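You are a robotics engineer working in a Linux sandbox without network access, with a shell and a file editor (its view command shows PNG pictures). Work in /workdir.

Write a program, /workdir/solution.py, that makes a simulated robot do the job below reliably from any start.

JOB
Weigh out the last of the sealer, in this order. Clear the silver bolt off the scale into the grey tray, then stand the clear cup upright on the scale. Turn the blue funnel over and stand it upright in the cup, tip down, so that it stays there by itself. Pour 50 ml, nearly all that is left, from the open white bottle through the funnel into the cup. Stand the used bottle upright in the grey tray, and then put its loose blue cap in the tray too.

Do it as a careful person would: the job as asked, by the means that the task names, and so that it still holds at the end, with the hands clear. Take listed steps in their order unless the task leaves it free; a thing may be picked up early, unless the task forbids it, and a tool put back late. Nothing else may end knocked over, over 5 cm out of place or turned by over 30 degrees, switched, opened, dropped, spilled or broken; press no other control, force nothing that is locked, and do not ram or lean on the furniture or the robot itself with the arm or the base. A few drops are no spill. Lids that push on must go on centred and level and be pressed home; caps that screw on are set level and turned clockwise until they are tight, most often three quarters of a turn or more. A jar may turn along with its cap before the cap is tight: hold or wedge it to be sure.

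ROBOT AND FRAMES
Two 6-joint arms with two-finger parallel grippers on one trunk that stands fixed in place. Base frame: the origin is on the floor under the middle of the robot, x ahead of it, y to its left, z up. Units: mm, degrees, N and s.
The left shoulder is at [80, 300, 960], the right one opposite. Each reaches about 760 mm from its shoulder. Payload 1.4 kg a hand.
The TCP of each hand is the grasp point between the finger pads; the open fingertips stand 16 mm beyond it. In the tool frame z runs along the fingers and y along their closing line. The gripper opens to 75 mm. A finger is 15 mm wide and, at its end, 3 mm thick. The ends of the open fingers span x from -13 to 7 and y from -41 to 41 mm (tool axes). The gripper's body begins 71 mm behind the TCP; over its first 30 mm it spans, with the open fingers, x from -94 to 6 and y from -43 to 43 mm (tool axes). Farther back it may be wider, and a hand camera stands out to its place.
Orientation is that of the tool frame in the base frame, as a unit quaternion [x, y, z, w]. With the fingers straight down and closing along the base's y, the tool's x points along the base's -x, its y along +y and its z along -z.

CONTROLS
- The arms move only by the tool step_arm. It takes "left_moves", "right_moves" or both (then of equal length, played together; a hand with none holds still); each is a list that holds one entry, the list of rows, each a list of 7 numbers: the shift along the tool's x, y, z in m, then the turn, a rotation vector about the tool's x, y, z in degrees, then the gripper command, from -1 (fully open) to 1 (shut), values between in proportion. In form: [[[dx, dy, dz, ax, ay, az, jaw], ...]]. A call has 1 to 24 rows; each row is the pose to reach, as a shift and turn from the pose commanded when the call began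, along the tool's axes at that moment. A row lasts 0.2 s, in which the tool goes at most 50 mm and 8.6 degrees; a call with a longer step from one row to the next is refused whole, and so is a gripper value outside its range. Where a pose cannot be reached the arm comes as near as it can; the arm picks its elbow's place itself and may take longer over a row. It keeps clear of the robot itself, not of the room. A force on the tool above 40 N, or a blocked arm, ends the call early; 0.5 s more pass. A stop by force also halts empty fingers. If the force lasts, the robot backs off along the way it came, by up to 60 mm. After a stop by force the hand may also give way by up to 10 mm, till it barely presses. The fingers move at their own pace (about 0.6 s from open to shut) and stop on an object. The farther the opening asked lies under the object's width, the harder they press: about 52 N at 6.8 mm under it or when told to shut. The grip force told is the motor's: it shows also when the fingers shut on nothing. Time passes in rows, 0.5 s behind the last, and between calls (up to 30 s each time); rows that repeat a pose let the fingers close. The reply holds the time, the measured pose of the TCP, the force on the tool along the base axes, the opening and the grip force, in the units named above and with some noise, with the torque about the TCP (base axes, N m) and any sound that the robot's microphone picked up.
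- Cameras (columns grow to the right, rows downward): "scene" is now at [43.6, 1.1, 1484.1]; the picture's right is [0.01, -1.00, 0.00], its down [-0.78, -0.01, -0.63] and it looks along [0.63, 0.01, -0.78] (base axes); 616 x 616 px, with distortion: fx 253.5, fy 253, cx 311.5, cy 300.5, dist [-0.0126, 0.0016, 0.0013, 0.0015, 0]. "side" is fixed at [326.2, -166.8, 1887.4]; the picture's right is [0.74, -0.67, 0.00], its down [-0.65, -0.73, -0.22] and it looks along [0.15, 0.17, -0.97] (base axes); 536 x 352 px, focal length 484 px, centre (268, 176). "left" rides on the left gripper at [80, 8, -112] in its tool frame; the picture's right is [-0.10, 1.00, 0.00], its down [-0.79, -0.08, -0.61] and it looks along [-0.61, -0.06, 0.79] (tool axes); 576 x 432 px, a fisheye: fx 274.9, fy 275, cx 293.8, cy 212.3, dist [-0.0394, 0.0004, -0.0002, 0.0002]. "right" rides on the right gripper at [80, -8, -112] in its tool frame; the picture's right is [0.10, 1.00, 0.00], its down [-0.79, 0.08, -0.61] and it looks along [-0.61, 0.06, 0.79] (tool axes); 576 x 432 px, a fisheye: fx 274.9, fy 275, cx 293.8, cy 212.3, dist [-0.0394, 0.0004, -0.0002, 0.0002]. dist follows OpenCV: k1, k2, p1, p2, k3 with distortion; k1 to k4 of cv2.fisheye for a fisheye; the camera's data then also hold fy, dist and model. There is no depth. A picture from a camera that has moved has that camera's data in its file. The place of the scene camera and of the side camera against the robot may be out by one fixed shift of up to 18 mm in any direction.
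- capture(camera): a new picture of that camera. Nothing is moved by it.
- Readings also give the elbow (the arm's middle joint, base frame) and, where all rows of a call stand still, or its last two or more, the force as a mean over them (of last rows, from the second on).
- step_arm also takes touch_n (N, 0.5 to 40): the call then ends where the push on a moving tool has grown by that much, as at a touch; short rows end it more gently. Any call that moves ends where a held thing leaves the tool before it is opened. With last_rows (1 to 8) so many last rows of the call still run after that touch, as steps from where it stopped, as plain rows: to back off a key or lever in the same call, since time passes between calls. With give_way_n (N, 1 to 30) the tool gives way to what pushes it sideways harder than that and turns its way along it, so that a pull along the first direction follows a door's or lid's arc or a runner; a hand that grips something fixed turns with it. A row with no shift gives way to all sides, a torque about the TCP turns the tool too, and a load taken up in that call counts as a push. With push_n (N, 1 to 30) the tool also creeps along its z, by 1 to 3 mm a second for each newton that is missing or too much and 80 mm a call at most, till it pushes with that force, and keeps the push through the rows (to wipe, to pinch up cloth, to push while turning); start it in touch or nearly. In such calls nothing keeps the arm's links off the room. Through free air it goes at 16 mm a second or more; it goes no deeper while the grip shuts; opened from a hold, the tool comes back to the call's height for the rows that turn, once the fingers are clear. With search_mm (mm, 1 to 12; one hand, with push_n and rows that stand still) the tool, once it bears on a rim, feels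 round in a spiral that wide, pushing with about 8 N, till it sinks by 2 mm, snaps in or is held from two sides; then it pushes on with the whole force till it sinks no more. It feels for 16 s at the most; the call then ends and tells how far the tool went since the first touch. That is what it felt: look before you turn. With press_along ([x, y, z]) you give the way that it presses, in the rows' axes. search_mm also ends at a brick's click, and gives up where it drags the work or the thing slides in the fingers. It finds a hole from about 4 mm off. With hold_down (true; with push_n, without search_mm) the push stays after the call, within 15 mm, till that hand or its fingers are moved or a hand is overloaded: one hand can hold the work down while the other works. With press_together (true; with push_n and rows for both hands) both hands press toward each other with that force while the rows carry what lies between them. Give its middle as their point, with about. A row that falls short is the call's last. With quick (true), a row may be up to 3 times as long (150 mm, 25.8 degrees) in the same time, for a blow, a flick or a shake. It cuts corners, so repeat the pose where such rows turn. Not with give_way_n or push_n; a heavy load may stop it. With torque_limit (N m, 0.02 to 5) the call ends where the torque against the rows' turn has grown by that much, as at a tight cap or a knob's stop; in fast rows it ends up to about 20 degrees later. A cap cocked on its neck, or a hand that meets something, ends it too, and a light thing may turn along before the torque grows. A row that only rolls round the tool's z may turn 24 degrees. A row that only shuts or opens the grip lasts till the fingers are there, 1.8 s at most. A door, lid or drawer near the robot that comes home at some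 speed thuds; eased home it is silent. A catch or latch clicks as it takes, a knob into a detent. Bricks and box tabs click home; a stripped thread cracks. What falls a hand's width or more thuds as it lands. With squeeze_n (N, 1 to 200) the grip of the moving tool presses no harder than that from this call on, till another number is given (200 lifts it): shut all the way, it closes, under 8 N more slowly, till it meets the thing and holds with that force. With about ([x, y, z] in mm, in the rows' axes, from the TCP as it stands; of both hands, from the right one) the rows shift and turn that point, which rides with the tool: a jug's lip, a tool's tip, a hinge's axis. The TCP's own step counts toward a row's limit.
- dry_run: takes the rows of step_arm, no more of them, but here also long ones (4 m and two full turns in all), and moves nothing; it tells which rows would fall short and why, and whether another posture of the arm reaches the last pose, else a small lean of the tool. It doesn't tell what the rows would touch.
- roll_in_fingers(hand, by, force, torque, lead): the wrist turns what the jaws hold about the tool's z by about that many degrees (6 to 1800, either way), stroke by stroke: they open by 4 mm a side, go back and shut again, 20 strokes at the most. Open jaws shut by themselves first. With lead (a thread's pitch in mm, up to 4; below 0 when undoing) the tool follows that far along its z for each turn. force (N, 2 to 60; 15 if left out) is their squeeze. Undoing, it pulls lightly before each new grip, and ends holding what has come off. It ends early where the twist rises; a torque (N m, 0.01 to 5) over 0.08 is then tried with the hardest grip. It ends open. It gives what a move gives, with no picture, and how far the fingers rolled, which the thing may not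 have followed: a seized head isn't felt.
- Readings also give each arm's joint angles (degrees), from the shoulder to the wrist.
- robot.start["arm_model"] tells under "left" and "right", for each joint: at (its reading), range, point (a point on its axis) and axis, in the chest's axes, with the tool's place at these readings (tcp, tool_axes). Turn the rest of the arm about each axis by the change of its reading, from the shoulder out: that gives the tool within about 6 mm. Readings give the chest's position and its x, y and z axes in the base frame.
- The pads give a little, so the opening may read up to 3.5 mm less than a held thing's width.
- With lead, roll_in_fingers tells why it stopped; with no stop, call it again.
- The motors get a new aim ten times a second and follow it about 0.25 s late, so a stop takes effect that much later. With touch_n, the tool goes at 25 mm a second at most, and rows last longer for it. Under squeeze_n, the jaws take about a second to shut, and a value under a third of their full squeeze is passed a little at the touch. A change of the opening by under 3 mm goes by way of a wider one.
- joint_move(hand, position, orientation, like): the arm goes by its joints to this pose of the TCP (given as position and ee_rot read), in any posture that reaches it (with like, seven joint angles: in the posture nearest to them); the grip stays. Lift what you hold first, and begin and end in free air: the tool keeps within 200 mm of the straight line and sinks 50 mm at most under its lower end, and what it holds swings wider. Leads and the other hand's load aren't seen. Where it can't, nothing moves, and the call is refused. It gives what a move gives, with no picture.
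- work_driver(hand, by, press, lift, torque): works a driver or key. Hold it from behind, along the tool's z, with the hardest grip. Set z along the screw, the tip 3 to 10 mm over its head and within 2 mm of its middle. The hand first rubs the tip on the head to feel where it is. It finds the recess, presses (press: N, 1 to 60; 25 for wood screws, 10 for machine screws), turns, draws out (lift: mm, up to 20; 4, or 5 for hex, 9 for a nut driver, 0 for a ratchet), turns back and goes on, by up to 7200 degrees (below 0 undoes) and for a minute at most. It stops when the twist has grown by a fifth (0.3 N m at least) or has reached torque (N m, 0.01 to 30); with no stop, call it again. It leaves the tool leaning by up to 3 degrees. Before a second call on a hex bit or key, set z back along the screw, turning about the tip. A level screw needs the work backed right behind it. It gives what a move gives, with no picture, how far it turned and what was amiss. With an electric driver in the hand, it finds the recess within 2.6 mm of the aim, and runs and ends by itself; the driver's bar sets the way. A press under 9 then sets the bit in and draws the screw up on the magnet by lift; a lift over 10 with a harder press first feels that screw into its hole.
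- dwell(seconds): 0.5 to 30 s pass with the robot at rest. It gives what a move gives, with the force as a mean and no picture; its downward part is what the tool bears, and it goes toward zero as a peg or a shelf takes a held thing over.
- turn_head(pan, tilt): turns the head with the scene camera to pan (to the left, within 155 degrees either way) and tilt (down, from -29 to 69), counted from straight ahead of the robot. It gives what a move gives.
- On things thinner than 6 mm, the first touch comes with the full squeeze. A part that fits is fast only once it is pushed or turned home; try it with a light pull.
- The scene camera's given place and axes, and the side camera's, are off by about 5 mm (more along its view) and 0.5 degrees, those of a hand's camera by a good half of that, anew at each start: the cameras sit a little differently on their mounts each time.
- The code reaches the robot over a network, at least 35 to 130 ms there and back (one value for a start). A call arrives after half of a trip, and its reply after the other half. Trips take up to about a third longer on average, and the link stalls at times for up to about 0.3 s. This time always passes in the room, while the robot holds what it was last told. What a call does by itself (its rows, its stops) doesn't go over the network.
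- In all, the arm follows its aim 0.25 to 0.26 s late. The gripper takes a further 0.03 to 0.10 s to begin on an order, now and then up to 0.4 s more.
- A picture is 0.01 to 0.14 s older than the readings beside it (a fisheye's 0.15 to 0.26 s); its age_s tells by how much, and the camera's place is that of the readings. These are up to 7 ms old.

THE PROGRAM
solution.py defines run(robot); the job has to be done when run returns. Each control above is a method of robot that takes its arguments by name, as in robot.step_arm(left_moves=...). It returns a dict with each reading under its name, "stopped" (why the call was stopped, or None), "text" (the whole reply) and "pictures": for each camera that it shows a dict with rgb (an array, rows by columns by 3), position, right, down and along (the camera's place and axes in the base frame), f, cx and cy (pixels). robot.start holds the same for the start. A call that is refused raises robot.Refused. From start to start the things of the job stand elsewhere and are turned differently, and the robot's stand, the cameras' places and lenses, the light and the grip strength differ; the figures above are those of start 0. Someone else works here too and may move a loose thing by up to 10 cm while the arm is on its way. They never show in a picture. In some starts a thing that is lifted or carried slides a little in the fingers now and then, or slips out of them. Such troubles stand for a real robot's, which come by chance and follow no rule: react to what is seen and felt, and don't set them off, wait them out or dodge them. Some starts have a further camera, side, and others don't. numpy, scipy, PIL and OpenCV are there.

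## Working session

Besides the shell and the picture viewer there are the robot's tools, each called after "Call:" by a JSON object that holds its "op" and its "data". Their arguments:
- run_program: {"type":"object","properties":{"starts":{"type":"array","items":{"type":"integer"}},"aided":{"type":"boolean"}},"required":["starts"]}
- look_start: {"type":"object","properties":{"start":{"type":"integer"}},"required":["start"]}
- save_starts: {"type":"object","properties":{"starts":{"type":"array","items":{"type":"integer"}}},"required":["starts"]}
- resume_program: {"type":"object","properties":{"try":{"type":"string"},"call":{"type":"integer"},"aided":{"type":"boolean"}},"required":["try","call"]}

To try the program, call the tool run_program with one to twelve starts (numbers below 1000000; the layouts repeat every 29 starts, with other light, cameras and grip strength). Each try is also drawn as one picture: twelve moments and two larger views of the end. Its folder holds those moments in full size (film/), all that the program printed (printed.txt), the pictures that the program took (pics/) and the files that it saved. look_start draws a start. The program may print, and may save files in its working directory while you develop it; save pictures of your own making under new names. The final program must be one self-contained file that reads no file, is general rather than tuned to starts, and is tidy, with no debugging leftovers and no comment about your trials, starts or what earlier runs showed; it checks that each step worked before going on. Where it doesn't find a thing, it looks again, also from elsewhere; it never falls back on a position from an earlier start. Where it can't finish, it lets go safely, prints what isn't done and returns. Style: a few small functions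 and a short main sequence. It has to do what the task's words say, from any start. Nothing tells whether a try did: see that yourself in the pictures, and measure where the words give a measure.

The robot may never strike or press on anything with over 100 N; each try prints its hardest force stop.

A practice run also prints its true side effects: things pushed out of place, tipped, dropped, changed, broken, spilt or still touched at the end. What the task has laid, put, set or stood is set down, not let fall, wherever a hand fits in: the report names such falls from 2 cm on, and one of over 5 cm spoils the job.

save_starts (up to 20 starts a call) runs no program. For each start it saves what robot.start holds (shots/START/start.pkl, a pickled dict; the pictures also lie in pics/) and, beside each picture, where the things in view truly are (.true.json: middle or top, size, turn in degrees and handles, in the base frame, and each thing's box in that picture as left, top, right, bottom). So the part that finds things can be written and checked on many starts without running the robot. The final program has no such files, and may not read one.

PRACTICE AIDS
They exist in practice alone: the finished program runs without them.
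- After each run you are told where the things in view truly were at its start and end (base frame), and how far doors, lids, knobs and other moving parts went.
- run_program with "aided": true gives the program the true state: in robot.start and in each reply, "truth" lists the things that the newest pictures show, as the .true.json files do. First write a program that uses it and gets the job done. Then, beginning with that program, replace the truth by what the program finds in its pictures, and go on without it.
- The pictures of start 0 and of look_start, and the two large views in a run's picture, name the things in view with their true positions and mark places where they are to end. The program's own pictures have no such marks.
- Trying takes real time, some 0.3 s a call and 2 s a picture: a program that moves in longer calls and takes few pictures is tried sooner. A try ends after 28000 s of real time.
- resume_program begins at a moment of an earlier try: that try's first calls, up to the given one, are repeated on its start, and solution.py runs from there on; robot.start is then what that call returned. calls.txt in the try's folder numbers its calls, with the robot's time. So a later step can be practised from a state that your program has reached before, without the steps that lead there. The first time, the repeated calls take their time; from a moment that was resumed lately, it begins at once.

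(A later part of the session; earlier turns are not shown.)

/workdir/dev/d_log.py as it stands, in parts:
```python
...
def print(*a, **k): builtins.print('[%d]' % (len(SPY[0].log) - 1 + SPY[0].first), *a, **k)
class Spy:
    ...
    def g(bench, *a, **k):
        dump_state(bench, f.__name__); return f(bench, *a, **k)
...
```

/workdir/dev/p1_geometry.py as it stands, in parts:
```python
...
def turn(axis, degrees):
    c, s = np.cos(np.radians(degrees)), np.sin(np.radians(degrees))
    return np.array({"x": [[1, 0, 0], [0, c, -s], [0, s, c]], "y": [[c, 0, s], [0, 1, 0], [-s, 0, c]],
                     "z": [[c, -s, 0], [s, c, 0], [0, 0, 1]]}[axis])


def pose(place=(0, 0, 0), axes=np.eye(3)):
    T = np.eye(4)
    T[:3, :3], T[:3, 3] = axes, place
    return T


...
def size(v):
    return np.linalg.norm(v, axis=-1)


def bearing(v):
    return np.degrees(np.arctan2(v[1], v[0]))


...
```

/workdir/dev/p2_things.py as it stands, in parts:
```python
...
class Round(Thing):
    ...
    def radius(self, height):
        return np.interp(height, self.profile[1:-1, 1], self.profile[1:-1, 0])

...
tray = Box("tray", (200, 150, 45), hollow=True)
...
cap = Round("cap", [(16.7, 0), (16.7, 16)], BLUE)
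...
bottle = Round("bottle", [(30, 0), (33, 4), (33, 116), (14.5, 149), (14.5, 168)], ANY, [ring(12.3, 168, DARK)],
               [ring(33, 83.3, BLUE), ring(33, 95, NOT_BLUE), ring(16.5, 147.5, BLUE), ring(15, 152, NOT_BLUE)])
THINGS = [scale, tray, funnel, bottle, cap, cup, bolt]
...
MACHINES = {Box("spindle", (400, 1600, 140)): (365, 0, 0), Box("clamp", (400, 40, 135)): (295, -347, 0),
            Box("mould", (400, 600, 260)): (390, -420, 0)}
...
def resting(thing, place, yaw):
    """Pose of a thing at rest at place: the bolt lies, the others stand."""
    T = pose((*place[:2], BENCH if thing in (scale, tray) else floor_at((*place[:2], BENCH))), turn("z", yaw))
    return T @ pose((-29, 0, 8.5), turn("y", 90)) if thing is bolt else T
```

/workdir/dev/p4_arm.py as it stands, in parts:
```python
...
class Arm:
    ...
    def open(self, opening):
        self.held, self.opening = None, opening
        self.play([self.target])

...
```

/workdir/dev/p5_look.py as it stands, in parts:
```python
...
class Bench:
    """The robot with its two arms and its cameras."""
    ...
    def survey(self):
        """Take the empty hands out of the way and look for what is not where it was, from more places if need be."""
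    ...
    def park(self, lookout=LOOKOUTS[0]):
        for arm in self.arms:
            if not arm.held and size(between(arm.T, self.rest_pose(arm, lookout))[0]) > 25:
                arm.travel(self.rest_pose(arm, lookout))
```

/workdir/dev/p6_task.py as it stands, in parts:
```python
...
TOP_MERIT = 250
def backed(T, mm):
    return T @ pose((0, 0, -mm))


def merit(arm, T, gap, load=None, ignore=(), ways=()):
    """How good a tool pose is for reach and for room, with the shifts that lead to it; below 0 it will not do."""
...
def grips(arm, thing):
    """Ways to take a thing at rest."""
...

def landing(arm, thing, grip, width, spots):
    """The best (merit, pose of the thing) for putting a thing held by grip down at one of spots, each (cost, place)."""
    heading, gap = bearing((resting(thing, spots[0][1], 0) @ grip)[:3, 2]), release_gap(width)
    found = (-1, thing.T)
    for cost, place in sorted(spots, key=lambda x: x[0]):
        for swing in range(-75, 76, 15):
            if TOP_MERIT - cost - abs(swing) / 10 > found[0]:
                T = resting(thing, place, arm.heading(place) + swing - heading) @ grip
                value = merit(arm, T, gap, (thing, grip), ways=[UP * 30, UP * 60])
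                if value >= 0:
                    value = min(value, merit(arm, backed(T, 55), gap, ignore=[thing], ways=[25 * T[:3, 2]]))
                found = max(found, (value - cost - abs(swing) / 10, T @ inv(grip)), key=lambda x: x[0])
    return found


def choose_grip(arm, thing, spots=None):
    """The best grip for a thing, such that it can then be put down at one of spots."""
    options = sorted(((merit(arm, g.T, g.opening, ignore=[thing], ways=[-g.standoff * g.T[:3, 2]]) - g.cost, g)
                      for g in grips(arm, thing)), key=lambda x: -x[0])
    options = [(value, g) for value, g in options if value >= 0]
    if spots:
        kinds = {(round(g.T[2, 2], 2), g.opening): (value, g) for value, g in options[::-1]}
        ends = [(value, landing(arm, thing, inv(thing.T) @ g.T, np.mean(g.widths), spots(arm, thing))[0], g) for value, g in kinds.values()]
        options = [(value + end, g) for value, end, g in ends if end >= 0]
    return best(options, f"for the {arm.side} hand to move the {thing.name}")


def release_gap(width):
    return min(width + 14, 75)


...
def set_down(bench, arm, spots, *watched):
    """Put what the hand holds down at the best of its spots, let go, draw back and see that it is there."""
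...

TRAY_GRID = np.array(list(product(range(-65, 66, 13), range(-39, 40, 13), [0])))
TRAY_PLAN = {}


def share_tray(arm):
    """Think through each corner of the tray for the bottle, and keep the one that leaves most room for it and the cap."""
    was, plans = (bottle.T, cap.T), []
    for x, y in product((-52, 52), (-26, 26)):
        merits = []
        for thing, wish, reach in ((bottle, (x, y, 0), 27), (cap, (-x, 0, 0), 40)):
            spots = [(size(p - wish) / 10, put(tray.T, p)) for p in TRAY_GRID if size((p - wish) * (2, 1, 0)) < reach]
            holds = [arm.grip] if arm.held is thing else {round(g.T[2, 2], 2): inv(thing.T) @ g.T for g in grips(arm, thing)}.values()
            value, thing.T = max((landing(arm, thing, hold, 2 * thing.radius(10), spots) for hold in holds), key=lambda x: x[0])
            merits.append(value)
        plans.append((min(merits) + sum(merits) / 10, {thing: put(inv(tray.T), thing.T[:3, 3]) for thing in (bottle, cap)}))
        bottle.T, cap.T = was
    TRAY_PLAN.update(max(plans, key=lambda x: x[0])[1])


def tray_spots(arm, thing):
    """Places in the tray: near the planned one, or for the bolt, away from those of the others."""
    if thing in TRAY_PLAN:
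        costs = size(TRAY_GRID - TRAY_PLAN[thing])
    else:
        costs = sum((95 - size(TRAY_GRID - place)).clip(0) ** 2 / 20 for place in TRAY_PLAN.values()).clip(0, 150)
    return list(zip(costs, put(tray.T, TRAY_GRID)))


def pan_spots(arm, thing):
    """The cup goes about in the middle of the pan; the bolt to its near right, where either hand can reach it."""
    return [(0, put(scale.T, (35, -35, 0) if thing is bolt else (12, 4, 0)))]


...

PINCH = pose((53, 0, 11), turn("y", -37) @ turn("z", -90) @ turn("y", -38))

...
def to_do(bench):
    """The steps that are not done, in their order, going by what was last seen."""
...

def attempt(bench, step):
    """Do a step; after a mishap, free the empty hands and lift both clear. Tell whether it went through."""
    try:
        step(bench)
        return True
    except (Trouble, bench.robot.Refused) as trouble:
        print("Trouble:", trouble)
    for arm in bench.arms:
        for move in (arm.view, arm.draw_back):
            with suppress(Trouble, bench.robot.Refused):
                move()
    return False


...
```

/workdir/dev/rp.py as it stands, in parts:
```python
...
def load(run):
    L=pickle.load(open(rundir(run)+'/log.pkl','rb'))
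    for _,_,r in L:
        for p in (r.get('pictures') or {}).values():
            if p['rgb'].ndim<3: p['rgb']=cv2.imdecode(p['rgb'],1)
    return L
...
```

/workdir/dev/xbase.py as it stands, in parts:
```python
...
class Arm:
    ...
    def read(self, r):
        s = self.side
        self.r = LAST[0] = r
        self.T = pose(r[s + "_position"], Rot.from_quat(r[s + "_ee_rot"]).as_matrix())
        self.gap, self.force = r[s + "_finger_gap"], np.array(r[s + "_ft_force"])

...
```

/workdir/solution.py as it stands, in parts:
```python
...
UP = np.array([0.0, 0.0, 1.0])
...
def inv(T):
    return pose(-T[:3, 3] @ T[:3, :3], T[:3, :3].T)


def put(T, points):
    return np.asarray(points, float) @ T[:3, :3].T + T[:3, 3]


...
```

```bash
cd /workdir/dev; cat d_log.py build.py mock.py m2.py rp.py ov.py; cat o1 o2; ls /workdir /workdir/*/ | head -80
```

```text
# ================================================================ development only
import pickle, traceback, time, base64, builtins
np.set_printoptions(precision=1, suppress=True, linewidth=200)
NAMES = {scale: 'kitchen scale', tray: 'scrap tray', funnel: 'funnel', bottle: 'laminate sealer bottle', cap: 'lid', cup: 'mixing cup', bolt: 'bolt'}
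SPY = [None]; FITS = {}
def print(*a, **k): builtins.print('[%d]' % (len(SPY[0].log) - 1 + SPY[0].first), *a, **k)
class Spy:
    def __init__(s, robot):
        s.r, s.start, s.Refused, s.log, s.truth, s.first = robot, robot.start, robot.Refused, [('start', {}, dict(robot.start))], {}, 0
    def __getattr__(s, name):
        def f(**k):
            try: r = getattr(s.r, name)(**k)
            except s.Refused as e:
                print('REFUSED', name, e); raise
            s.log.append((name, k, dict(r)))
            if name == 'capture': s.truth = {t['name']: t for t in r.get('truth') or []}
            if r.get('stopped'): print('STOP', r['text'][:300])
            elif 'sound' in r.get('text', '') or 'heard' in r.get('text', ''): print('SOUND', [l for l in r['text'].splitlines() if 'sound' in l or 'heard' in l])
            return r
        return f
def overlay(v, k=1.5):
    im = cv2.resize(v.lens["rgb"], None, fx=k, fy=k, interpolation=cv2.INTER_CUBIC)
    for t in known():
        rows, _ = in_sight(v, t, known())
        if not len(rows): continue
        uv, n, off, w = nearest_edges(v, rows, 1.3)
        for u, x in zip((uv + .5) * k - .5, w): cv2.circle(im, tuple(np.round(u).astype(int)), 1, (0, 200, 0) if x > .4 else (255, 0, 0), -1)
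    return im
def report(view, tag):
    n = len(SPY[0].log) - 1 + SPY[0].first
    cv2.imwrite('ov_%03d.jpg' % n, overlay(view)[:, :, ::-1])
    out = []; FITS[n] = (view.T, np.packbits(view.open), {t.name: t.T for t in known()})
    for t in known():
        f, sh = support(view, t, known()); tt = SPY[0].truth.get(NAMES[t])
        if sh > .1: out.append('%s %.2f/%.1f' % (t.name[:3], f, sh) + (' (%.0f %.0f %.0f)' % tuple(middle(t) - tt['centre']) + (' t%.0f/%.0f' % (tilt(t.T), tt['tilt']) if t is not bolt and (tt['tilt'] or tilt(t.T) > .5) else '') if tt else ''))
    print(tag, '; '.join(out))
_look = Bench.look
def look_(self, arm, *a, **k):
    view = _look(self, arm, *a, **k)
    report(view, 'look %s err %s %s gap %.1f' % (arm.side[0], *between(arm.reading, arm.T), arm.gap))
    return view
Bench.look = look_
def dump_state(bench, name):
    st = dict(things={t.name: t.T for t in [*THINGS, *MACHINES]}, bench={k: v for k, v in vars(bench).items() if k not in ('robot', 'left', 'right', 'arms')},
              arms=[{k: (v.name if isinstance(v, Thing) else v) for k, v in vars(a).items() if k not in ('robot', 'other', 'tree', 'cloud_at')} for a in bench.arms], call=len(SPY[0].log) - 1 + SPY[0].first, step=name)
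    pickle.dump(st, open('state_%s.pkl' % name, 'wb'))
    print('==', name, 'cpu %.0f' % time.process_time())
def load_state(robot, st):
    bench = Bench.__new__(Bench); bench.robot = robot; vars(bench).update(st['bench'])
    bench.arms = bench.left, bench.right = Arm.__new__(Arm), Arm.__new__(Arm)
    by = {t.name: t for t in [*THINGS, *MACHINES]}
    for n, T in st['things'].items():
        if n in by: by[n].T = T
    for a, o, d in zip(bench.arms, bench.arms[::-1], st['arms']):
        vars(a).update(d); a.robot, a.other, a.held = robot, o, by.get(d['held'])
    return bench
def spied(f):
    def g(bench, *a, **k):
        dump_state(bench, f.__name__); return f(bench, *a, **k)
    g.__name__, g.__doc__ = f.__name__, f.__doc__
    return g
for _n in 'clear_bolt stand_cup stand_funnel seat_funnel pour stow_bottle stow_cap'.split():
    if _n in globals(): globals()[_n] = spied(globals()[_n])
_run = run
RESUME = None
def run(robot):
    spy = SPY[0] = Spy(robot)
    try:
        if RESUME:
            st = pickle.loads(base64.b64decode(RESUME[0])); spy.first = st['call']; bench = load_state(spy, st)
            for n in RESUME[1]: globals()[n](bench)
        else: _run(spy)
    except Exception: builtins.print(traceback.format_exc())
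    finally:
        for _, _, r in spy.log:
            for p in (r.get('pictures') or {}).values():
                if isinstance(p['rgb'], np.ndarray) and p['rgb'].ndim == 3: p['rgb'] = cv2.imencode('.png', p['rgb'])[1]
        pickle.dump(spy.log, open('log.pkl', 'wb')); pickle.dump((spy.first, FITS), open('fits.pkl', 'wb'))
        print('end cpu %.0f' % time.process_time())
import sys,glob,base64
s=''.join(open(f).read() for f in sorted(glob.glob('/workdir/dev/p[0-9]_*.py')))
a=sys.argv[1:]
if a!=['final']:
    s+=open('/workdir/dev/d_log.py').read()
    if a:
        st=open(glob.glob(f'/workdir/runs/{int(a[0]):03d}_*/state_{a[1]}.pkl')[0],'rb').read()
        import pickle; print('call',pickle.loads(st)['call'])
        steps=[x for x in a[2:] if not x.endswith('.py')] or a[1:2]
        for x in a[2:]:
            if x.endswith('.py'): s+=open(x).read()
        s+=f'\nRESUME = ({base64.b64encode(st)!r}, {steps!r})\n'
open('/workdir/solution.py','w').write(s)
import glob,sys,time
exec(compile(''.join(open(f).read() for f in sorted(glob.glob('p[0-9]_*.py'))),'sol','exec'))
from tr import *
np.set_printoptions(precision=0,suppress=True,linewidth=200)
NAMES={scale:'kitchen scale',tray:'scrap tray',funnel:'funnel',bottle:'laminate sealer bottle',cap:'lid',cup:'mixing cup',bolt:'bolt'}
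def tpose(t):
    T=pose([*t["centre"][:2], t["foot_top_z"][0]], turn("z", t["yaw"])) @ pose([-10.5 * (t["name"] == "funnel"), 0, 0])
    return T@pose((-29,0,8.5),turn('y',90)) if t['name']=='bolt' else T
class Mock:
    class Refused(Exception): pass
    def __init__(s,n):
        s.start=start(n); s.n=n; s.T={c:pose(s.start[c+'_position'],Rotation.from_quat(s.start[c+'_ee_rot']).as_matrix()) for c in ('left','right')}; s.gap={'left':75,'right':75}; s.calls=0; s.rows=0; s.minslack=99
    def reply(s):
        r={'stopped':None,'text':''}
        for c,T in s.T.items(): r.update({c+'_position':T[:3,3].copy(),c+'_ee_rot':Rotation.from_matrix(T[:3,:3]).as_quat(),c+'_finger_gap':s.gap[c]})
        return r
    def step_arm(s,left_moves=None,right_moves=None,**k):
        c='left' if left_moves else 'right'; rows=np.array((left_moves or right_moves)[0]); T0=P=s.T[c]; s.calls+=1; s.rows+=len(rows)
        for r in rows:
            T=T0@moved(np.eye(4),r[:3]*1000,r[3:6]); d,a=between(P,T); assert size(d)<50 and size(a)<8.6,(d,a); P=T
            arm=getattr(B[0],c); sl=arm.slack(T)
            if sl<-1: print('   slack',c,sl,T[:3,3])
            if arm.held is bottle and hasattr(s,'tilts'): s.tilts.append(tilt(T@inv(arm.grip)))
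        s.T[c]=T; s.gap[c]=(1-r[6])*37.5 if r[6]<1 else s.gap[c]
        return s.reply()
    def dwell(s,seconds): return s.reply()
    def turn_head(s,**k): return s.reply()
B=[None]
def wake(self):
    B[0]=self
    for arm in self.arms: arm.follow([arm.T, moved(arm.T, UP * 45, (0, -4, 0)), pose((*arm.T[:2, 3], 1060), aim(0, 65)), self.rest_pose(arm)], 35)
    tt=truth(self.robot.n)
    for t in THINGS: t.T,t.lost=tpose(tt[NAMES[t]]),False
    for box, offset in MACHINES.items(): box.T = pose(scale.T[:3, 3] + offset)
Bench.wake=wake; Bench.look=lambda s,a,*w:None; search=lambda t,*a:setattr(t,'lost',False); Bench.survey=lambda s:s.park(); Bench.overview=lambda s:None; Arm.view=lambda s:None
def read_display(view,w):
    o=[]
    for arm in B[0].arms:
        v=View(arm.robot.start['pictures'][arm.side]); v.T=arm.T@arm.mount; arm.unveil(v)
        d=Box('d',(0,0,0),[frame(48,20,1,18,ANY,DISPLAY)]); d.T=scale.T; e=v.T[:3,3]-put(scale.T,(*DISPLAY,18))
        o.append((in_sight(v,d,[funnel,bottle])[1],size(e),np.degrees(np.arcsin(e[2]/size(e)))))
    ok=[x for x in o if x[0]>.99 and x[1]<400]
    g=int(42+np.interp(tilt(bottle.T),[94.5,98,101,104,107,116],[0,25,38,47,52,59]))
    if not ok or g>=91: OUT.append('L%.1f/%.0f/%.0f R%.1f/%.0f/%.0f'%(*o[0],*o[1]))
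    return g if ok else None
oc=Arm.close_on
def close_on(s,thing,widths,squeeze):
    s.robot.gap[s.side]=np.mean(widths); oc(s,thing,widths,squeeze); OUT.append(f'{s.side[0]}:{thing.name} p{tilt(s.T)-90:.0f} w{s.gap:.0f} r{s.room(s.T,s.gap,ignore=[thing],landing=True):.0f} s{s.slack(s.T):.0f}')
Arm.close_on=close_on
oo=Arm.open
def open_(s,o):
    t=s.held; oo(s,o)
    if t: OUT.append(f'-> r{s.room(s.T,s.gap,ignore=[t],landing=True):.0f} s{s.slack(s.T):.0f}'+(str(put(inv(tray.T),middle(t))[:2]) if on_top(tray,middle(t)) else '')+';')
Arm.open=open_
if __name__=='__main__':
  import builtins
  for n in eval(sys.argv[1]):
    OUT=[]; print=lambda *a:OUT.append(' '.join(str(round(x)) if isinstance(x,float) else str(x) for x in a)) if a[0]!='==' else None
    m=Mock(n); t0=time.time()
    try: run(m)
    except Trouble as e: OUT.append('TROUBLE '+str(e))
    builtins.print(n,' '.join(OUT),m.calls,m.rows,'%.0fs'%(time.time()-t0),flush=True)
exec(open('mock.py').read().split("if __name__")[0])
import builtins
for n in eval(sys.argv[1]):
    rng=np.random.default_rng(n); b=Bench(Mock(n%29)); b.wake(); o=[]; t0=time.time()
    for arm in b.arms:
        T0=Mock(n%29).T[arm.side]; W=[T0, moved(T0, UP * 45, (0, -4, 0)), pose((*T0[:2, 3], 1060), aim(0, 65)),b.rest_pose(arm)]
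        rs=[arm.room(moved(A,*k*np.array(between(A,C))),75) for A,C in zip(W,W[1:]) for k in np.linspace(0,1,12)]
        if min(rs)<30: o.append('wake %.0f/%.0f'%(rs[0],min(rs)))
    if n>=29:
        for t in (tray,bolt,bottle,cap):
            m=middle(t); T0=t.T
            while 1:
                t.T=resting(t,m+rng.uniform(-1,1,3)*(50 if t is tray else 70),bearing(T0[:3,0])+rng.uniform(-15,15) if t is tray else rng.uniform(0,360))
                pts=put(t.T,t.skin if t is not tray else frame(200,150,8,5,ANY)[:,:3])
                if all(x.distance(pts).min()>3 for x in (*THINGS,*list(MACHINES)[::2]) if x is not t and (t,x)!=(bolt,scale) and (t,x.name)!=(tray,'spindle')) and (t is tray or not on_top(tray,middle(t))) and (t is bolt)==on_top(scale,middle(t),15) and middle(t)[0]>290: break
    for t in (bolt,bottle,cap):
        try:
            arm=b.right
            if t is bolt: share_tray(arm); o.append('%.0fs'%(time.time()-t0))
            if not can_move(arm,t,tray_spots):
                o.append('RELAY')
                h=arm if can_move(arm,t,bench_spots) else b.left; sp=pan_spots if t is bolt else bench_spots; g=choose_grip(h,t,sp); G=inv(t.T)@g.T
                t.T=landing(h,t,G,np.mean(g.widths),sp(h,t))[1]; o.append(h.side)
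            g=choose_grip(arm,t,tray_spots); G=inv(t.T)@g.T; gap=release_gap(np.mean(g.widths))
            if t is bottle: arm.held,arm.grip=t,G; share_tray(arm); arm.held=None
            T=best([landing(arm,t,G,np.mean(g.widths),tray_spots(arm,t))],'')@G; r=arm.room(T,gap,(t,G),landing=True); r0=arm.room(g.T,g.opening,ignore=[t],landing=True); t.T=T@inv(G)
            o.append(f'{t.name} p{tilt(T)-90:.0f} w{g.opening} r{r0:.0f}>{r:.0f} s{arm.slack(g.T):.0f}>{arm.slack(T):.0f} {put(inv(tray.T),middle(t))[:2]}')
        except Trouble as e: o.append('TROUBLE '+t.name); break
        if t is bolt: cup.T=resting(cup,pan_spots(0,0)[0][1],0); funnel.T=seated(0,8,0)
    builtins.print(n,' '.join(o),'%.0fs'%(time.time()-t0),flush=True)
    if len(sys.argv)>2:
        arm=b.right; builtins.print('tray',tray.T[:2,3]-scale.T[:2,3],tray.T[:2,3],bearing(tray.T[:3,0]),arm.heading(middle(tray)),'bolt',bearing(bolt.T[:3,2]))
        for y in range(39,-40,-13):
            row=[]
            for x in range(-65,66,13):
                bb=(-99,'')
                for p in (42,50,58,66,74,82):
                  for sw in range(-75,76,15):
                    pl=put(tray.T,(x,y,20.5)); T=pose(pl,aim(arm.heading(pl)+sw,p))
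                    if arm.slack(T)<3 or arm.slack(moved(T,UP*60))<0: continue
                    P=[np.vstack(a) for a in zip(*(arm.parts(W,48) for W in (T,backed(T,30),backed(T,55))))]
                    d=min((t.distance(q).min(),t.name[:3]+str(i)) for t in (tray,bolt,bottle,*MACHINES,cup,funnel) for i,q in enumerate(P))
                    bb=max(bb,(d[0],d[1]+'/%d/%d'%(p,sw)))
                row.append('%3.0f %-11s'%bb)
            builtins.print(''.join(row))
# replay helper: exec(open('rp.py').read())
import glob,sys,os
exec(compile(''.join(open(f).read() for f in sorted(glob.glob('/workdir/dev/p[0-9]_*.py'))+['/workdir/dev/d_log.py']),'sol','exec'))
from view import sheet
from tr import truth
def rundir(run): return glob.glob(f'/workdir/runs/{run:03d}_*')[0]
def load(run):
    L=pickle.load(open(rundir(run)+'/log.pkl','rb'))
    for _,_,r in L:
        for p in (r.get('pictures') or {}).values():
            if p['rgb'].ndim<3: p['rgb']=cv2.imdecode(p['rgb'],1)
    return L
class End(Exception): pass
class Replay:
    class Refused(Exception): pass
    def __init__(s,L,i=0): s.L,s.i,s.start=L,i,L[0][2]
    def __getattr__(s,name):
        def f(**k):
            s.i+=1
            if s.i>=len(s.L) or s.L[s.i][0]!=name: raise End((s.i,name))
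            return s.L[s.i][2]
        return f
def replay(run):
    os.makedirs('/tmp/rp',exist_ok=True); os.chdir('/tmp/rp')
    SPY[0]=Spy(Replay(load(run))); return SPY[0]
def tpose(t):
    T=pose([*t["centre"][:2], t["foot_top_z"][0]], turn("z", t["yaw"])) @ pose([-10.5 * (t["name"] == "funnel"), 0, 0])
    return T@pose((-29,0,8.5),turn('y',90)) if t['name']=='bolt' else T
import sys,glob,cv2
from view import sheet
d=glob.glob(f'/workdir/runs/{int(sys.argv[1]):03d}_*')[0]
ns=[int(x) for x in sys.argv[2:]]
c=3 if len(ns)>4 else 2
sheet([cv2.imread(f'{d}/ov_{n:03d}.jpg')[:,:,::-1] for n in ns],min(c,len(ns)),labels=ns,scale=.66 if c==3 else .9)
24 wake 27/27 10s bolt p48 w36 r23>9 s33>74 [ -0. -39.] bottle p26 w75 r31>12 s14>40 [39. 26.] cap p58 w60 r22>15 s54>71 [-52.  13.] 29s
27 wake 29/29 6s bolt p54 w36 r23>11 s56>68 [-13.  39.] bottle p26 w75 r31>12 s23>53 [-39. -26.] cap p58 w60 r22>16 s46>68 [52.  0.] 18s
3 10s bolt p66 w36 r22>15 s32>60 [-52.  26.] bottle p26 w75 r31>20 s18>50 [39. 13.] cap p66 w60 r21>8 s55>45 [-52. -26.] 34s
8 8s bolt p42 w36 r14>5 s19>73 [  0. -39.] bottle p26 w75 r31>20 s20>40 [39. 13.] cap p50 w60 r22>16 s55>74 [-39.  13.] 17s
26 wake 14/14 5s RELAY left bolt p48 w36 r23>6 s33>54 [-13.  39.] bottle p26 w75 r31>11 s23>50 [ 52. -26.] RELAY right TROUBLE cap 20s
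31 wake 9/9 3s bolt p42 w36 r23>12 s22>46 [-39. -13.] bottle p26 w75 r31>12 s32>35 [ 39. -26.] RELAY right TROUBLE cap 10s
40 6s bolt p60 w75 r23>7 s29>40 [39. 39.] bottle p26 w75 r31>12 s34>61 [ 52. -26.] cap p50 w60 r22>11 s45>58 [-39.  26.] 18s
51 4s RELAY left bolt p48 w36 r23>7 s50>45 [-13.  26.] bottle p26 w75 r31>22 s26>63 [ 39. -13.] RELAY right TROUBLE cap 9s
55 wake 14/14 4s RELAY left bolt p60 w75 r23>17 s28>51 [52.  0.] RELAY right TROUBLE bottle 13s
56 wake 29/29 6s bolt p54 w36 r23>6 s33>61 [-13. -39.] bottle p30 w75 r40>11 s27>44 [ 52. -26.] RELAY right TROUBLE cap 25s
69 7s bolt p60 w36 r23>5 s24>53 [52. 39.] bottle p26 w75 r31>7 s18>66 [ 52. -26.] cap p50 w60 r22>10 s35>55 [-39.  26.] 23s
79 5s bolt p42 w75 r24>6 s28>60 [-26.  13.] RELAY right TROUBLE bottle 10s
84 wake 14/14 4s RELAY left bolt p48 w36 r23>5 s44>52 [  0. -39.] RELAY right TROUBLE bottle 11s
0 8s bolt p48 w36 r23>8 s32>64 [ 52. -26.] bottle p26 w75 r31>22 s26>65 [-39. -13.] cap p50 w60 r22>7 s66>37 [39. 26.] 28s
1 wake 23/23 11s bolt p60 w75 r23>7 s20>62 [  0. -39.] bottle p26 w75 r31>18 s15>60 [39. 13.] cap p58 w60 r22>9 s64>44 [-52.   0.] 29s
2 wake 9/9 6s bolt p42 w36 r14>17 s15>51 [-13.  13.] bottle p26 w75 r31>7 s20>67 [-52.  26.] cap p58 w60 r22>16 s74>26 [ 39. -26.] 22s
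4 wake 10/10 15s bolt p42 w36 r24>14 s24>63 [52. 26.] bottle p26 w75 r31>22 s17>37 [-39.  13.] cap p66 w60 r21>8 s66>65 [ 39. -26.] 36s
5 11s bolt p48 w36 r23>5 s32>57 [-13.  39.] bottle p26 w75 r31>22 s19>61 [-39. -13.] cap p58 w60 r22>15 s64>59 [52.  0.] 25s
6 5s bolt p48 w36 r23>20 s41>62 [  0. -13.] bottle p26 w75 r31>11 s21>61 [ 52. -26.] cap p50 w60 r22>11 s55>60 [-52. -13.] 23s
7 4s RELAY left bolt p42 w36 r24>17 s27>51 [ 39. -13.] bottle p26 w75 r31>5 s49>61 [ 39. -26.] cap p50 w60 r22>10 s64>59 [-39.  26.] 17s
9 wake 25/25 8s RELAY left bolt p42 w75 r24>13 s48>64 [ 26. -26.] bottle p26 w75 r31>11 s28>64 [-52. -26.] cap p58 w60 r22>17 s74>59 [39. 26.] 17s
10 6s bolt p54 w36 r23>9 s27>24 [-52. -39.] bottle p34 w75 r35>11 s35>53 [-52.  26.] cap p58 w60 r22>20 s64>62 [39.  0.] 14s
11 4s bolt p54 w36 r23>19 s36>57 [39. 13.] bottle p26 w75 r31>5 s28>61 [39. 26.] cap p66 w60 r21>8 s66>35 [-52.  39.] 26s
12 5s bolt p48 w36 r23>9 s26>55 [-13. -26.] bottle p26 w75 r31>10 s31>60 [-52.  26.] cap p58 w60 r22>18 s74>28 [ 39. -13.] 15s
13 10s bolt p48 w75 r23>7 s23>73 [26. 26.] bottle p26 w75 r31>12 s17>62 [ 39. -26.] cap p58 w60 r22>12 s74>54 [-52.   0.] 21s
14 wake 12/12 10s bolt p60 w36 r23>6 s20>62 [-65.  39.] bottle p26 w75 r31>12 s17>62 [-39. -26.] cap p50 w60 r22>12 s54>53 [52.  0.] 21s
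/workdir:
dev
pics
runs
shots
solution.py
start0

/workdir/dev/:
Ts4.pkl
a.png
build.py
c1.py
c2.py
c3.py
c4.py
d_log.py
fit4.pkl
geo.py
k1.py
k2.py
kin.py
m2.py
masks.pkl
mock.py
o1
o2
old1
ov.py
p1_geometry.py
p2_things.py
p3_vision.py
p4_arm.py
p5_look.py
p6_task.py
patches.pkl
r1.py
r2.py
r3.py
r4.py
r5.py
r6.py
r7.py
r8.py
rect6.pkl
rp.py
t1.py
t2.py
t3.py
tr.py
v0.py
view.py
views6.pkl
views7.pkl
x1.py
x_pour.py
x_spill.py
xbase.py

/workdir/pics/:

/workdir/runs/:
003_start0
004_start0
005_start3
006_start3
007_start3
008_start3

/workdir/shots/:
0
1
10
11
12
13
14
15
16
17
```

View /workdir/start0/pics/000_scene.png

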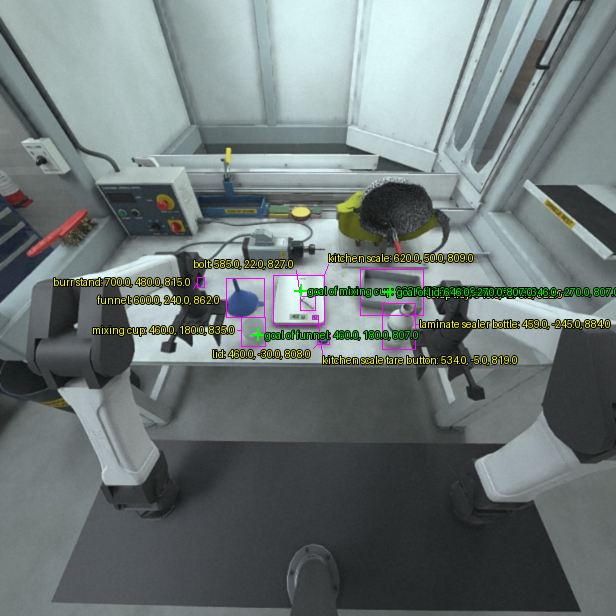

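```bash
cd /workdir; ls runs/006_start3 | head -20; ls runs/006_start3/film; ls runs/006_start3/*.png; cat dev/tr.py; python3 -c "
import json
for t in json.load(open('/workdir/shots/0/pics/000_scene.true.json')) if True else []: print(t)
" | head -40
```

```text
calls.txt
film
film.png
log.pkl
ov_011.jpg
ov_019.jpg
ov_026.jpg
ov_038.jpg
ov_046.jpg
ov_051.jpg
ov_055.jpg
ov_062.jpg
ov_070.jpg
ov_079.jpg
ov_085.jpg
ov_089.jpg
ov_094.jpg
ov_099.jpg
ov_111.jpg
ov_114.jpg
00_0s.png
01_42s.png
02_67s.png
03_93s.png
04_114s.png
05_140s.png
06_175s.png
07_217s.png
08_240s.png
09_287s.png
10_344s.png
11_389s.png
runs/006_start3/film.png
import json,pickle,glob
def truth(s):
    d={}
    for f in sorted(glob.glob(f'/workdir/shots/{s}/pics/*.true.json')):
        for t in json.load(open(f))['things']: d.setdefault(t['name'],t)
    return d
def start(s): return pickle.load(open(f'/workdir/shots/{s}/start.pkl','rb'))
time_s
things
```

```bash
cd /workdir/dev; python3 - <<'E'
s=open('p6_task.py').read()
s=s.replace('''            if TOP_MERIT - cost - abs(swing) / 10 > found[0]:
                T = resting(thing, place, arm.heading(place) + swing - heading) @ grip
                value = merit(arm, T, gap, (thing, grip), ways=[UP * 30, UP * 60])
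                if value >= 0:
                    value = min(value, merit(arm, backed(T, 55), gap, ignore=[thing], ways=[25 * T[:3, 2]]))
                found = max(found, (value - cost - abs(swing) / 10, T @ inv(grip)), key=lambda x: x[0])
    return found
''','''XX''')
a=s.index('def landing'); b=s.index('def choose_grip')
s=s[:a]+'''def landing(arm, thing, grip, width, spots):
    """The best (merit, pose of the thing) for putting a thing held by grip down at one of spots, each (cost, place)."""
    heading, gap = bearing((resting(thing, spots[0][1], 0) @ grip)[:3, 2]), release_gap(width)
    options = [(cost + abs(swing) / 10, resting(thing, place, arm.heading(place) + swing - heading))
               for cost, place in spots for swing in range(-75, 76, 15)]
    found = (-1, thing.T)
    for cost, P in sorted(((cost + crowding(thing, P), P) for cost, P in options), key=lambda x: x[0]):
        T = P @ grip
        value = TOP_MERIT
        if value - cost > found[0]:
            value = merit(arm, T, gap, (thing, grip), ways=[UP * 30, UP * 60])
        if value - cost > found[0]:
            value = min(value, merit(arm, backed(T, 55), gap, ignore=[thing], ways=[25 * T[:3, 2]]))
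            found = max(found, (value - cost, P), key=lambda x: x[0])
    return found


'''+s[b:]
a=s.index('def tray_spots'); b=s.index('def pan_spots')
s=s[:a]+'''def crowding(thing, T):
    """How much the bolt at T would be in the way of the things that go into the tray after it."""
    gaps = [size((put(T, thing.skin) - put(tray.T, place))[:, :2]).min() for place in TRAY_PLAN.values() if thing is bolt]
    return sum(min(max(52 - gap, 0) ** 2 / 5, 80) for gap in gaps)


def tray_spots(arm, thing):
    return [(size(place - TRAY_PLAN.get(thing, place)) / 3, put(tray.T, place)) for place in TRAY_GRID]


'''+s[b:]
open('p6_task.py','w').write(s)
E
export OMP_NUM_THREADS=1; (timeout 560 python3 m2.py "range(0,15)" > o1 2>&1 & timeout 560 python3 m2.py "range(15,29)" > o2 2>&1; wait); cat o1 o2
```

```text
0 5s bolt p48 w36 r23>6 s32>30 [ 26. -26.] bottle p26 w75 r31>12 s26>68 [39. 26.] cap p50 w60 r22>13 s66>41 [-52.   0.] 19s
1 wake 23/23 7s bolt p60 w75 r23>10 s20>57 [ 26. -26.] bottle p26 w75 r31>12 s15>61 [39. 26.] cap p50 w60 r22>13 s55>58 [-52.   0.] 22s
2 wake 9/9 3s bolt p42 w36 r14>12 s15>48 [ 0. 13.] bottle p26 w75 r31>11 s20>67 [-52.  26.] cap p58 w60 r22>14 s74>26 [ 39. -26.] 14s
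3 10s bolt p60 w36 r23>17 s43>67 [ 0. 13.] bottle p26 w75 r31>12 s18>57 [-39. -26.] cap p50 w60 r22>13 s37>73 [52. 13.] 36s
4 wake 10/10 12s bolt p42 w36 r24>7 s24>34 [26. 39.] bottle p26 w75 r31>19 s17>36 [ 13. -13.] cap p50 w60 r22>11 s54>35 [-52.   0.] 41s
5 10s bolt p48 w36 r23>8 s32>49 [ 52. -39.] bottle p26 w75 r31>22 s19>61 [-39. -13.] cap p50 w60 r22>17 s55>58 [39. 13.] 25s
6 4s bolt p48 w36 r23>20 s41>62 [  0. -13.] bottle p26 w75 r31>11 s21>61 [ 52. -26.] cap p58 w60 r22>11 s64>53 [-52. -26.] 20s
7 5s RELAY left bolt p42 w36 r24>15 s27>50 [13.  0.] bottle p26 w75 r31>11 s49>62 [ 52. -26.] cap p50 w60 r22>10 s64>59 [-39.  26.] 19s
8 8s bolt p42 w36 r14>17 s19>68 [-26. -13.] bottle p26 w75 r31>11 s20>40 [52.  0.] cap p66 w60 r21>14 s65>27 [-39.  26.] 25s
9 wake 25/25 8s RELAY left bolt p42 w75 r24>13 s48>64 [ 26. -26.] bottle p26 w75 r31>11 s28>64 [-52. -26.] cap p58 w60 r22>17 s74>59 [39. 26.] 22s
10 7s bolt p54 w36 r23>9 s27>24 [-52. -39.] bottle p26 w75 r31>22 s27>59 [13. 13.] RELAY right TROUBLE cap 25s
11 7s bolt p60 w36 r23>14 s30>50 [13. 26.] bottle p26 w75 r31>11 s28>66 [ 52. -13.] cap p50 w60 r22>12 s47>56 [-39.  13.] 21s
12 6s bolt p48 w36 r23>18 s26>41 [13. 13.] bottle p26 w75 r31>11 s31>62 [ 52. -26.] cap p58 w60 r22>12 s74>23 [-52. -13.] 14s
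13 9s bolt p48 w75 r23>7 s23>73 [26. 26.] bottle p26 w75 r31>12 s17>62 [ 39. -26.] cap p58 w60 r22>12 s74>54 [-52.   0.] 27s
14 wake 12/12 8s bolt p54 w36 r23>15 s30>27 [-39.  26.] bottle p26 w75 r31>12 s17>62 [-39. -26.] cap p50 w60 r22>12 s54>53 [52.  0.] 23s
15 wake 29/29 wake 13/13 8s bolt p60 w36 r23>14 s41>68 [-13. -26.] bottle p26 w75 r31>11 s20>52 [-52.  13.] cap p50 w60 r22>14 s45>71 [ 39. -13.] 29s
16 12s bolt p42 w75 r14>9 s21>71 [-39.  26.] bottle p26 w75 r31>18 s34>51 [39. 13.] cap p66 w60 r21>11 s61>59 [-52. -26.] 32s
17 4s bolt p42 w36 r14>14 s24>28 [-13.  26.] bottle p26 w75 r31>15 s25>60 [39. 13.] cap p50 w60 r22>13 s59>29 [-52. -13.] 14s
18 wake 23/23 wake 20/20 6s RELAY left bolt p42 w75 r24>12 s21>32 [-26. -26.] bottle p26 w75 r31>12 s21>68 [-39.  26.] cap p50 w60 r22>19 s75>63 [39. -0.] 19s
19 7s RELAY left bolt p54 w36 r23>7 s24>38 [-26. -39.] bottle p34 w75 r50>16 s27>68 [-26.  13.] cap p50 w60 r22>11 s55>71 [39. -0.] 22s
20 10s bolt p60 w36 r23>14 s41>37 [ 39. -26.] bottle p26 w75 r31>12 s22>48 [39. 26.] cap p50 w60 r22>19 s37>51 [-39.   0.] 32s
21 7s RELAY left bolt p54 w36 r23>20 s25>58 [13. 13.] bottle p26 w75 r31>11 s18>68 [ 52. -26.] cap p50 w60 r22>16 s64>60 [-39.  13.] 23s
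22 8s bolt p42 w36 r14>10 s15>54 [-13. -13.] bottle p26 w75 r31>12 s29>67 [ 39. -26.] cap p58 w60 r22>12 s64>46 [-52.  13.] 22s
23 10s bolt p48 w75 r23>11 s37>59 [-39.  26.] bottle p26 w75 r31>12 s20>53 [-39. -26.] cap p50 w60 r22>18 s37>51 [39.  0.] 32s
24 wake 27/27 8s bolt p54 w36 r23>8 s22>68 [-52.  39.] bottle p26 w75 r31>20 s14>29 [39. 13.] cap p58 w60 r22>17 s54>71 [-52. -13.] 31s
25 10s bolt p54 w75 r23>14 s26>45 [-39. -26.] bottle p26 w75 r31>13 s21>60 [-39.  26.] cap p50 w60 r22>18 s47>58 [39.  0.] 31s
26 wake 14/14 5s RELAY left bolt p54 w75 r23>13 s41>52 [0. 0.] bottle p26 w75 r31>11 s23>50 [ 52. -26.] RELAY right TROUBLE cap 31s
27 wake 29/29 8s bolt p60 w36 r23>9 s45>71 [52. 39.] bottle p26 w75 r31>18 s23>53 [-26. -13.] cap p50 w60 r22>11 s37>58 [ 52. -13.] 39s
28 wake 23/23 9s RELAY left bolt p60 w75 r23>19 s32>34 [-26.   0.] bottle p26 w75 r31>15 s17>59 [39. 13.] cap p66 w60 r21>8 s65>35 [-52. -26.] 33s
```

```bash
cd /workdir/dev; export OMP_NUM_THREADS=1; timeout 560 python3 m2.py "[26]" x
```

```text
26 wake 14/14 4s RELAY left bolt p54 w75 r23>13 s41>52 [0. 0.] bottle p26 w75 r31>11 s23>50 [ 52. -26.] RELAY right TROUBLE cap 19s
tray [  46. -376.] [ 616. -326.] -174.0 -2.6773486237421262 bolt 102.32265137625782
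 -4 cla0/42/30  -2 tra1/42/30  -2 tra1/42/30  -1 tra1/50/30  -1 tra1/42/60  -1 tra1/42/60  -3 bot0/42/60  -1 tra1/42/75  -1 tra1/42/60  -1 tra1/50/75  -2 tra0/42/75 
 -8 cla0/42/30  -1 cla0/42/45   0 tra1/42/45   2 bol0/50/45   0 tra1/42/60  -7 bot0/50/60 -15 bot0/42/60  -7 bot0/42/75  -9 bot0/42/75  -5 bot0/42/75  -2 tra0/50/75 
-14 cla0/42/45  -1 cla0/42/45   0 tra5/42/45  -1 bol0/42/60  -6 bot0/42/60 -15 bot0/42/60 -25 bot0/50/60 -18 bot0/42/75 -18 bot0/42/75 -14 bot0/42/75  -4 bot0/42/75 
-12 cla0/42/45  -2 tra5/42/45  -6 bot0/42/45  -4 bot0/42/60 -14 bot0/42/60 -24 bot3/58/-30-25 bot2/66/-15-24 bot2/42/-15-22 bot2/50/-30-17 bot0/42/75  -9 bot2/42/75 
-11 cla2/42/45  -6 bot0/42/45 -15 bot0/50/45 -11 bot0/42/60 -21 bot0/42/60 -25 bot3/58/-15-24 bot2/66/-30-23 bot2/50/0  -22 bot2/50/-75-20 bot2/42/45 -16 bot2/42/30 
-13 cla2/42/-45-13 cla0/42/-45-14 cla0/50/-45-10 bot1/42/-60-22 bot1/50/-60-27 bot4/58/15 -25 bot2/42/-15-22 bot2/42/30 -21 bot1/42/-60-27 bot2/74/60 -20 bot2/42/60 
 -7 cla1/42/-45 -1 tra0/42/-45 -3 bot1/42/-45 -5 cla0/42/-60-16 bot1/42/-60-27 bot2/58/0  -25 bot2/42/45 -24 bot2/50/15 -22 bot2/58/15 -20 bot2/42/-30-16 bot1/42/-15
```

```bash
cd /workdir/dev; python3 - <<'E'
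s=open('p6_task.py').read()
a=s.index('TRAY_GRID = '); b=s.index('def crowding')
s=s[:a]+'''TRAY_GRID = np.array(list(product(range(-65, 66, 13), range(-39, 40, 13), [0])))
TRAY_PLAN = {}


def rehearse(arm, thing, places):
    """Imagine a thing put down at the best of these places in the tray, and tell the merit of that."""
    holds = [arm.grip] if arm.held is thing else {round(g.T[2, 2], 2): inv(thing.T) @ g.T for g in grips(arm, thing)}.values()
    spots = [(0, put(tray.T, place)) for place in places]
    value, thing.T = max((landing(arm, thing, hold, 2 * thing.radius(10), spots) for hold in holds), key=lambda x: x[0])
    return value


def share_tray(arm):
    """Plan the places in the tray that leave most room to put down the bottle and, beside it, the cap."""
    was, top = (bottle.T, cap.T), 0
    for place in product((-50, 50, -38, 38, -13, 13), (-24, 24), [0]):
        value = rehearse(arm, bottle, [place])
        if value + TOP_MERIT > top + 3:
            value += rehearse(arm, cap, [p for p in TRAY_GRID if size(p - place) > 80 and not (p % 26).any()])
            if value > top:
                top = value
                TRAY_PLAN.update({thing: put(inv(tray.T), thing.T[:3, 3]) for thing in (bottle, cap)})
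        bottle.T, cap.T = was


'''+s[b:]
s=s.replace("return [(size(place - TRAY_PLAN.get(thing, place)) / 3, put(tray.T, place)) for place in TRAY_GRID]","""weight = 1 if thing is bottle else .1
    return [(weight * size(place - TRAY_PLAN.get(thing, place)), put(tray.T, place)) for place in TRAY_GRID]""")
open('p6_task.py','w').write(s)
E
export OMP_NUM_THREADS=1; timeout 300 python3 -m cProfile -s tottime m2.py "[26,10]" 2>&1 | head -30
```

```text
26 wake 14/14 4s RELAY left bolt p54 w36 r23>8 s23>69 [52. 39.] bottle p26 w75 r31>11 s23>63 [-13.  26.] cap p50 w60 r22>9 s55>73 [ 52. -13.] 28s
10 3s bolt p54 w36 r23>11 s27>47 [-26.  26.] bottle p30 w75 r35>11 s31>41 [-52. -26.] cap p66 w60 r21>16 s65>55 [52.  0.] 15s
         17053986 function calls (17030192 primitive calls) in 43.219 seconds

   Ordered by: internal time

   ncalls  tottime  percall  cumtime  percall filename:lineno(function)
   907698    4.378    0.000    4.378    0.000 {method 'reduce' of 'numpy.ufunc' objects}
   577773    3.630    0.000    3.850    0.000 sol:42(put)
   119110    3.447    0.000    8.438    0.000 sol:88(inverse)
    17094    3.352    0.000   25.607    0.001 sol:481(room)
   153990    2.583    0.000   13.709    0.000 sol:164(distance)
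   700204    1.954    0.000    1.954    0.000 _methods.py:98(_clip)
   300090    1.775    0.000    2.389    0.000 sol:26(turn)
   222156    1.774    0.000    3.221    0.000 _linalg.py:2623(norm)
   384780    1.591    0.000    3.568    0.000 sol:38(inv)
   585321    1.432    0.000    1.987    0.000 _twodim_base_impl.py:176(eye)
    76503    1.251    0.000    1.706    0.000 sol:46(moved)
   550760    1.008    0.000    2.894    0.000 sol:32(pose)
   293445    0.867    0.000    0.867    0.000 sol:60(bearing)
    17098    0.748    0.000    6.312    0.000 sol:474(parts)
   102012    0.718    0.000    9.447    0.000 sol:469(slack)
    34502    0.693    0.000    1.241    0.000 function_base.py:26(linspace)
    85470    0.638    0.000    3.211    0.000 sol:176(beside)
   301976    0.616    0.000    0.616    0.000 {built-in method numpy.array}
   271996    0.553    0.000    0.553    0.000 {built-in method builtins.abs}
    17098    0.511    0.000    1.414    0.000 sol:78(forward)
    85496    0.454    0.000    0.946    0.000 shape_base.py:220(vstack)
   110442    0.414    0.000    2.157    0.000 sol:249(on_top)
      364    0.395    0.001   40.578    0.111 sol:826(landing)
```

```bash
cd /workdir/dev; python3 - <<'E'
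s=open('p6_task.py').read()
a=s.index('def attempt')
s=s[:a]+'''def attempt(bench, step, tries=1):
    """Do a step and tell whether it went through; after a mishap, free the empty hands and lift both clear."""
    for _ in range(tries):
        try:
            step(bench)
            return True
        except (Trouble, bench.robot.Refused) as trouble:
            print("Trouble:", trouble)
        for arm in bench.arms:
            for move in (arm.view, arm.draw_back):
                with suppress(Trouble, bench.robot.Refused):
                    move()
    return False


def work(bench):
    """Look the bench over and do the first step that is not done, till none is left."""
    for _ in range(14):
        bench.survey()
        if not to_do(bench):
            return
        attempt(bench, to_do(bench)[0][1])


def let_go(bench):
    for arm in bench.arms:
        if arm.held:
            set_down(bench, arm, bench_spots)
    bench.park()


def run(robot):
    bench = Bench(robot)
    if attempt(bench, Bench.wake, 2):
        attempt(bench, work, 3)
        attempt(bench, let_go, 2)
    for words, _ in to_do(bench):
        print("Not done:", words)
'''
s=s.replace('PINCH = pose((53, 0, 11), turn("y", -37) @','PINCH = pose((51, 0, 11), turn("y", -32) @')
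open('p6_task.py','w').write(s)
d=open('d_log.py').read()
d=d.replace("st = dict(things={t.name: t.T for t in [*THINGS, *MACHINES]},","st = dict(things={t.name: t.T for t in [*THINGS, *MACHINES]}, lost={t.name: t.lost for t in THINGS}, plan={t.name: p for t, p in TRAY_PLAN.items()},")
d=d.replace("    for a, o, d in zip(bench.arms, bench.arms[::-1], st['arms']):","    for n, l in st['lost'].items(): by[n].lost = l\n    TRAY_PLAN.update({by[n]: p for n, p in st['plan'].items()})\n    for a, o, d in zip(bench.arms, bench.arms[::-1], st['arms']):")
d=d.replace("pickle.dump(st, open('state_%s.pkl' % name, 'wb'))","pickle.dump(st, open('state_%s.pkl' % name, 'wb')); pickle.dump(st, open('state_%d.pkl' % st['call'], 'wb'))")
open('d_log.py','w').write(d)
E
python3 build.py; export OMP_NUM_THREADS=1; (timeout 1500 python3 m2.py "range(0,58)" > o1 2>&1 &) ; timeout 200 python3 mock.py "[1]"
```

```text
1 r:bolt p60 w56 r23 s20 -> r9 s57[ 26. -26.]; l:cup p55 w61 r52 s45 -> r51 s37; l:funnel p40 w12 r60 s64 r:funnel p11 w7 r23 s48 -> r20 s48; -> r33 s56; r:bottle p26 w64 r31 s15 pour 70 55 L1.0/539/37 R0.9/314/65 L0.8/290/25 R0.9/314/65 L1.0/348/29 R0.5/324/69 poured 49 -> r22 s61[39. 26.]; r:cap p50 w32 r22 s55 -> r13 s58[-52.  -0.]; 95 615 19s
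```

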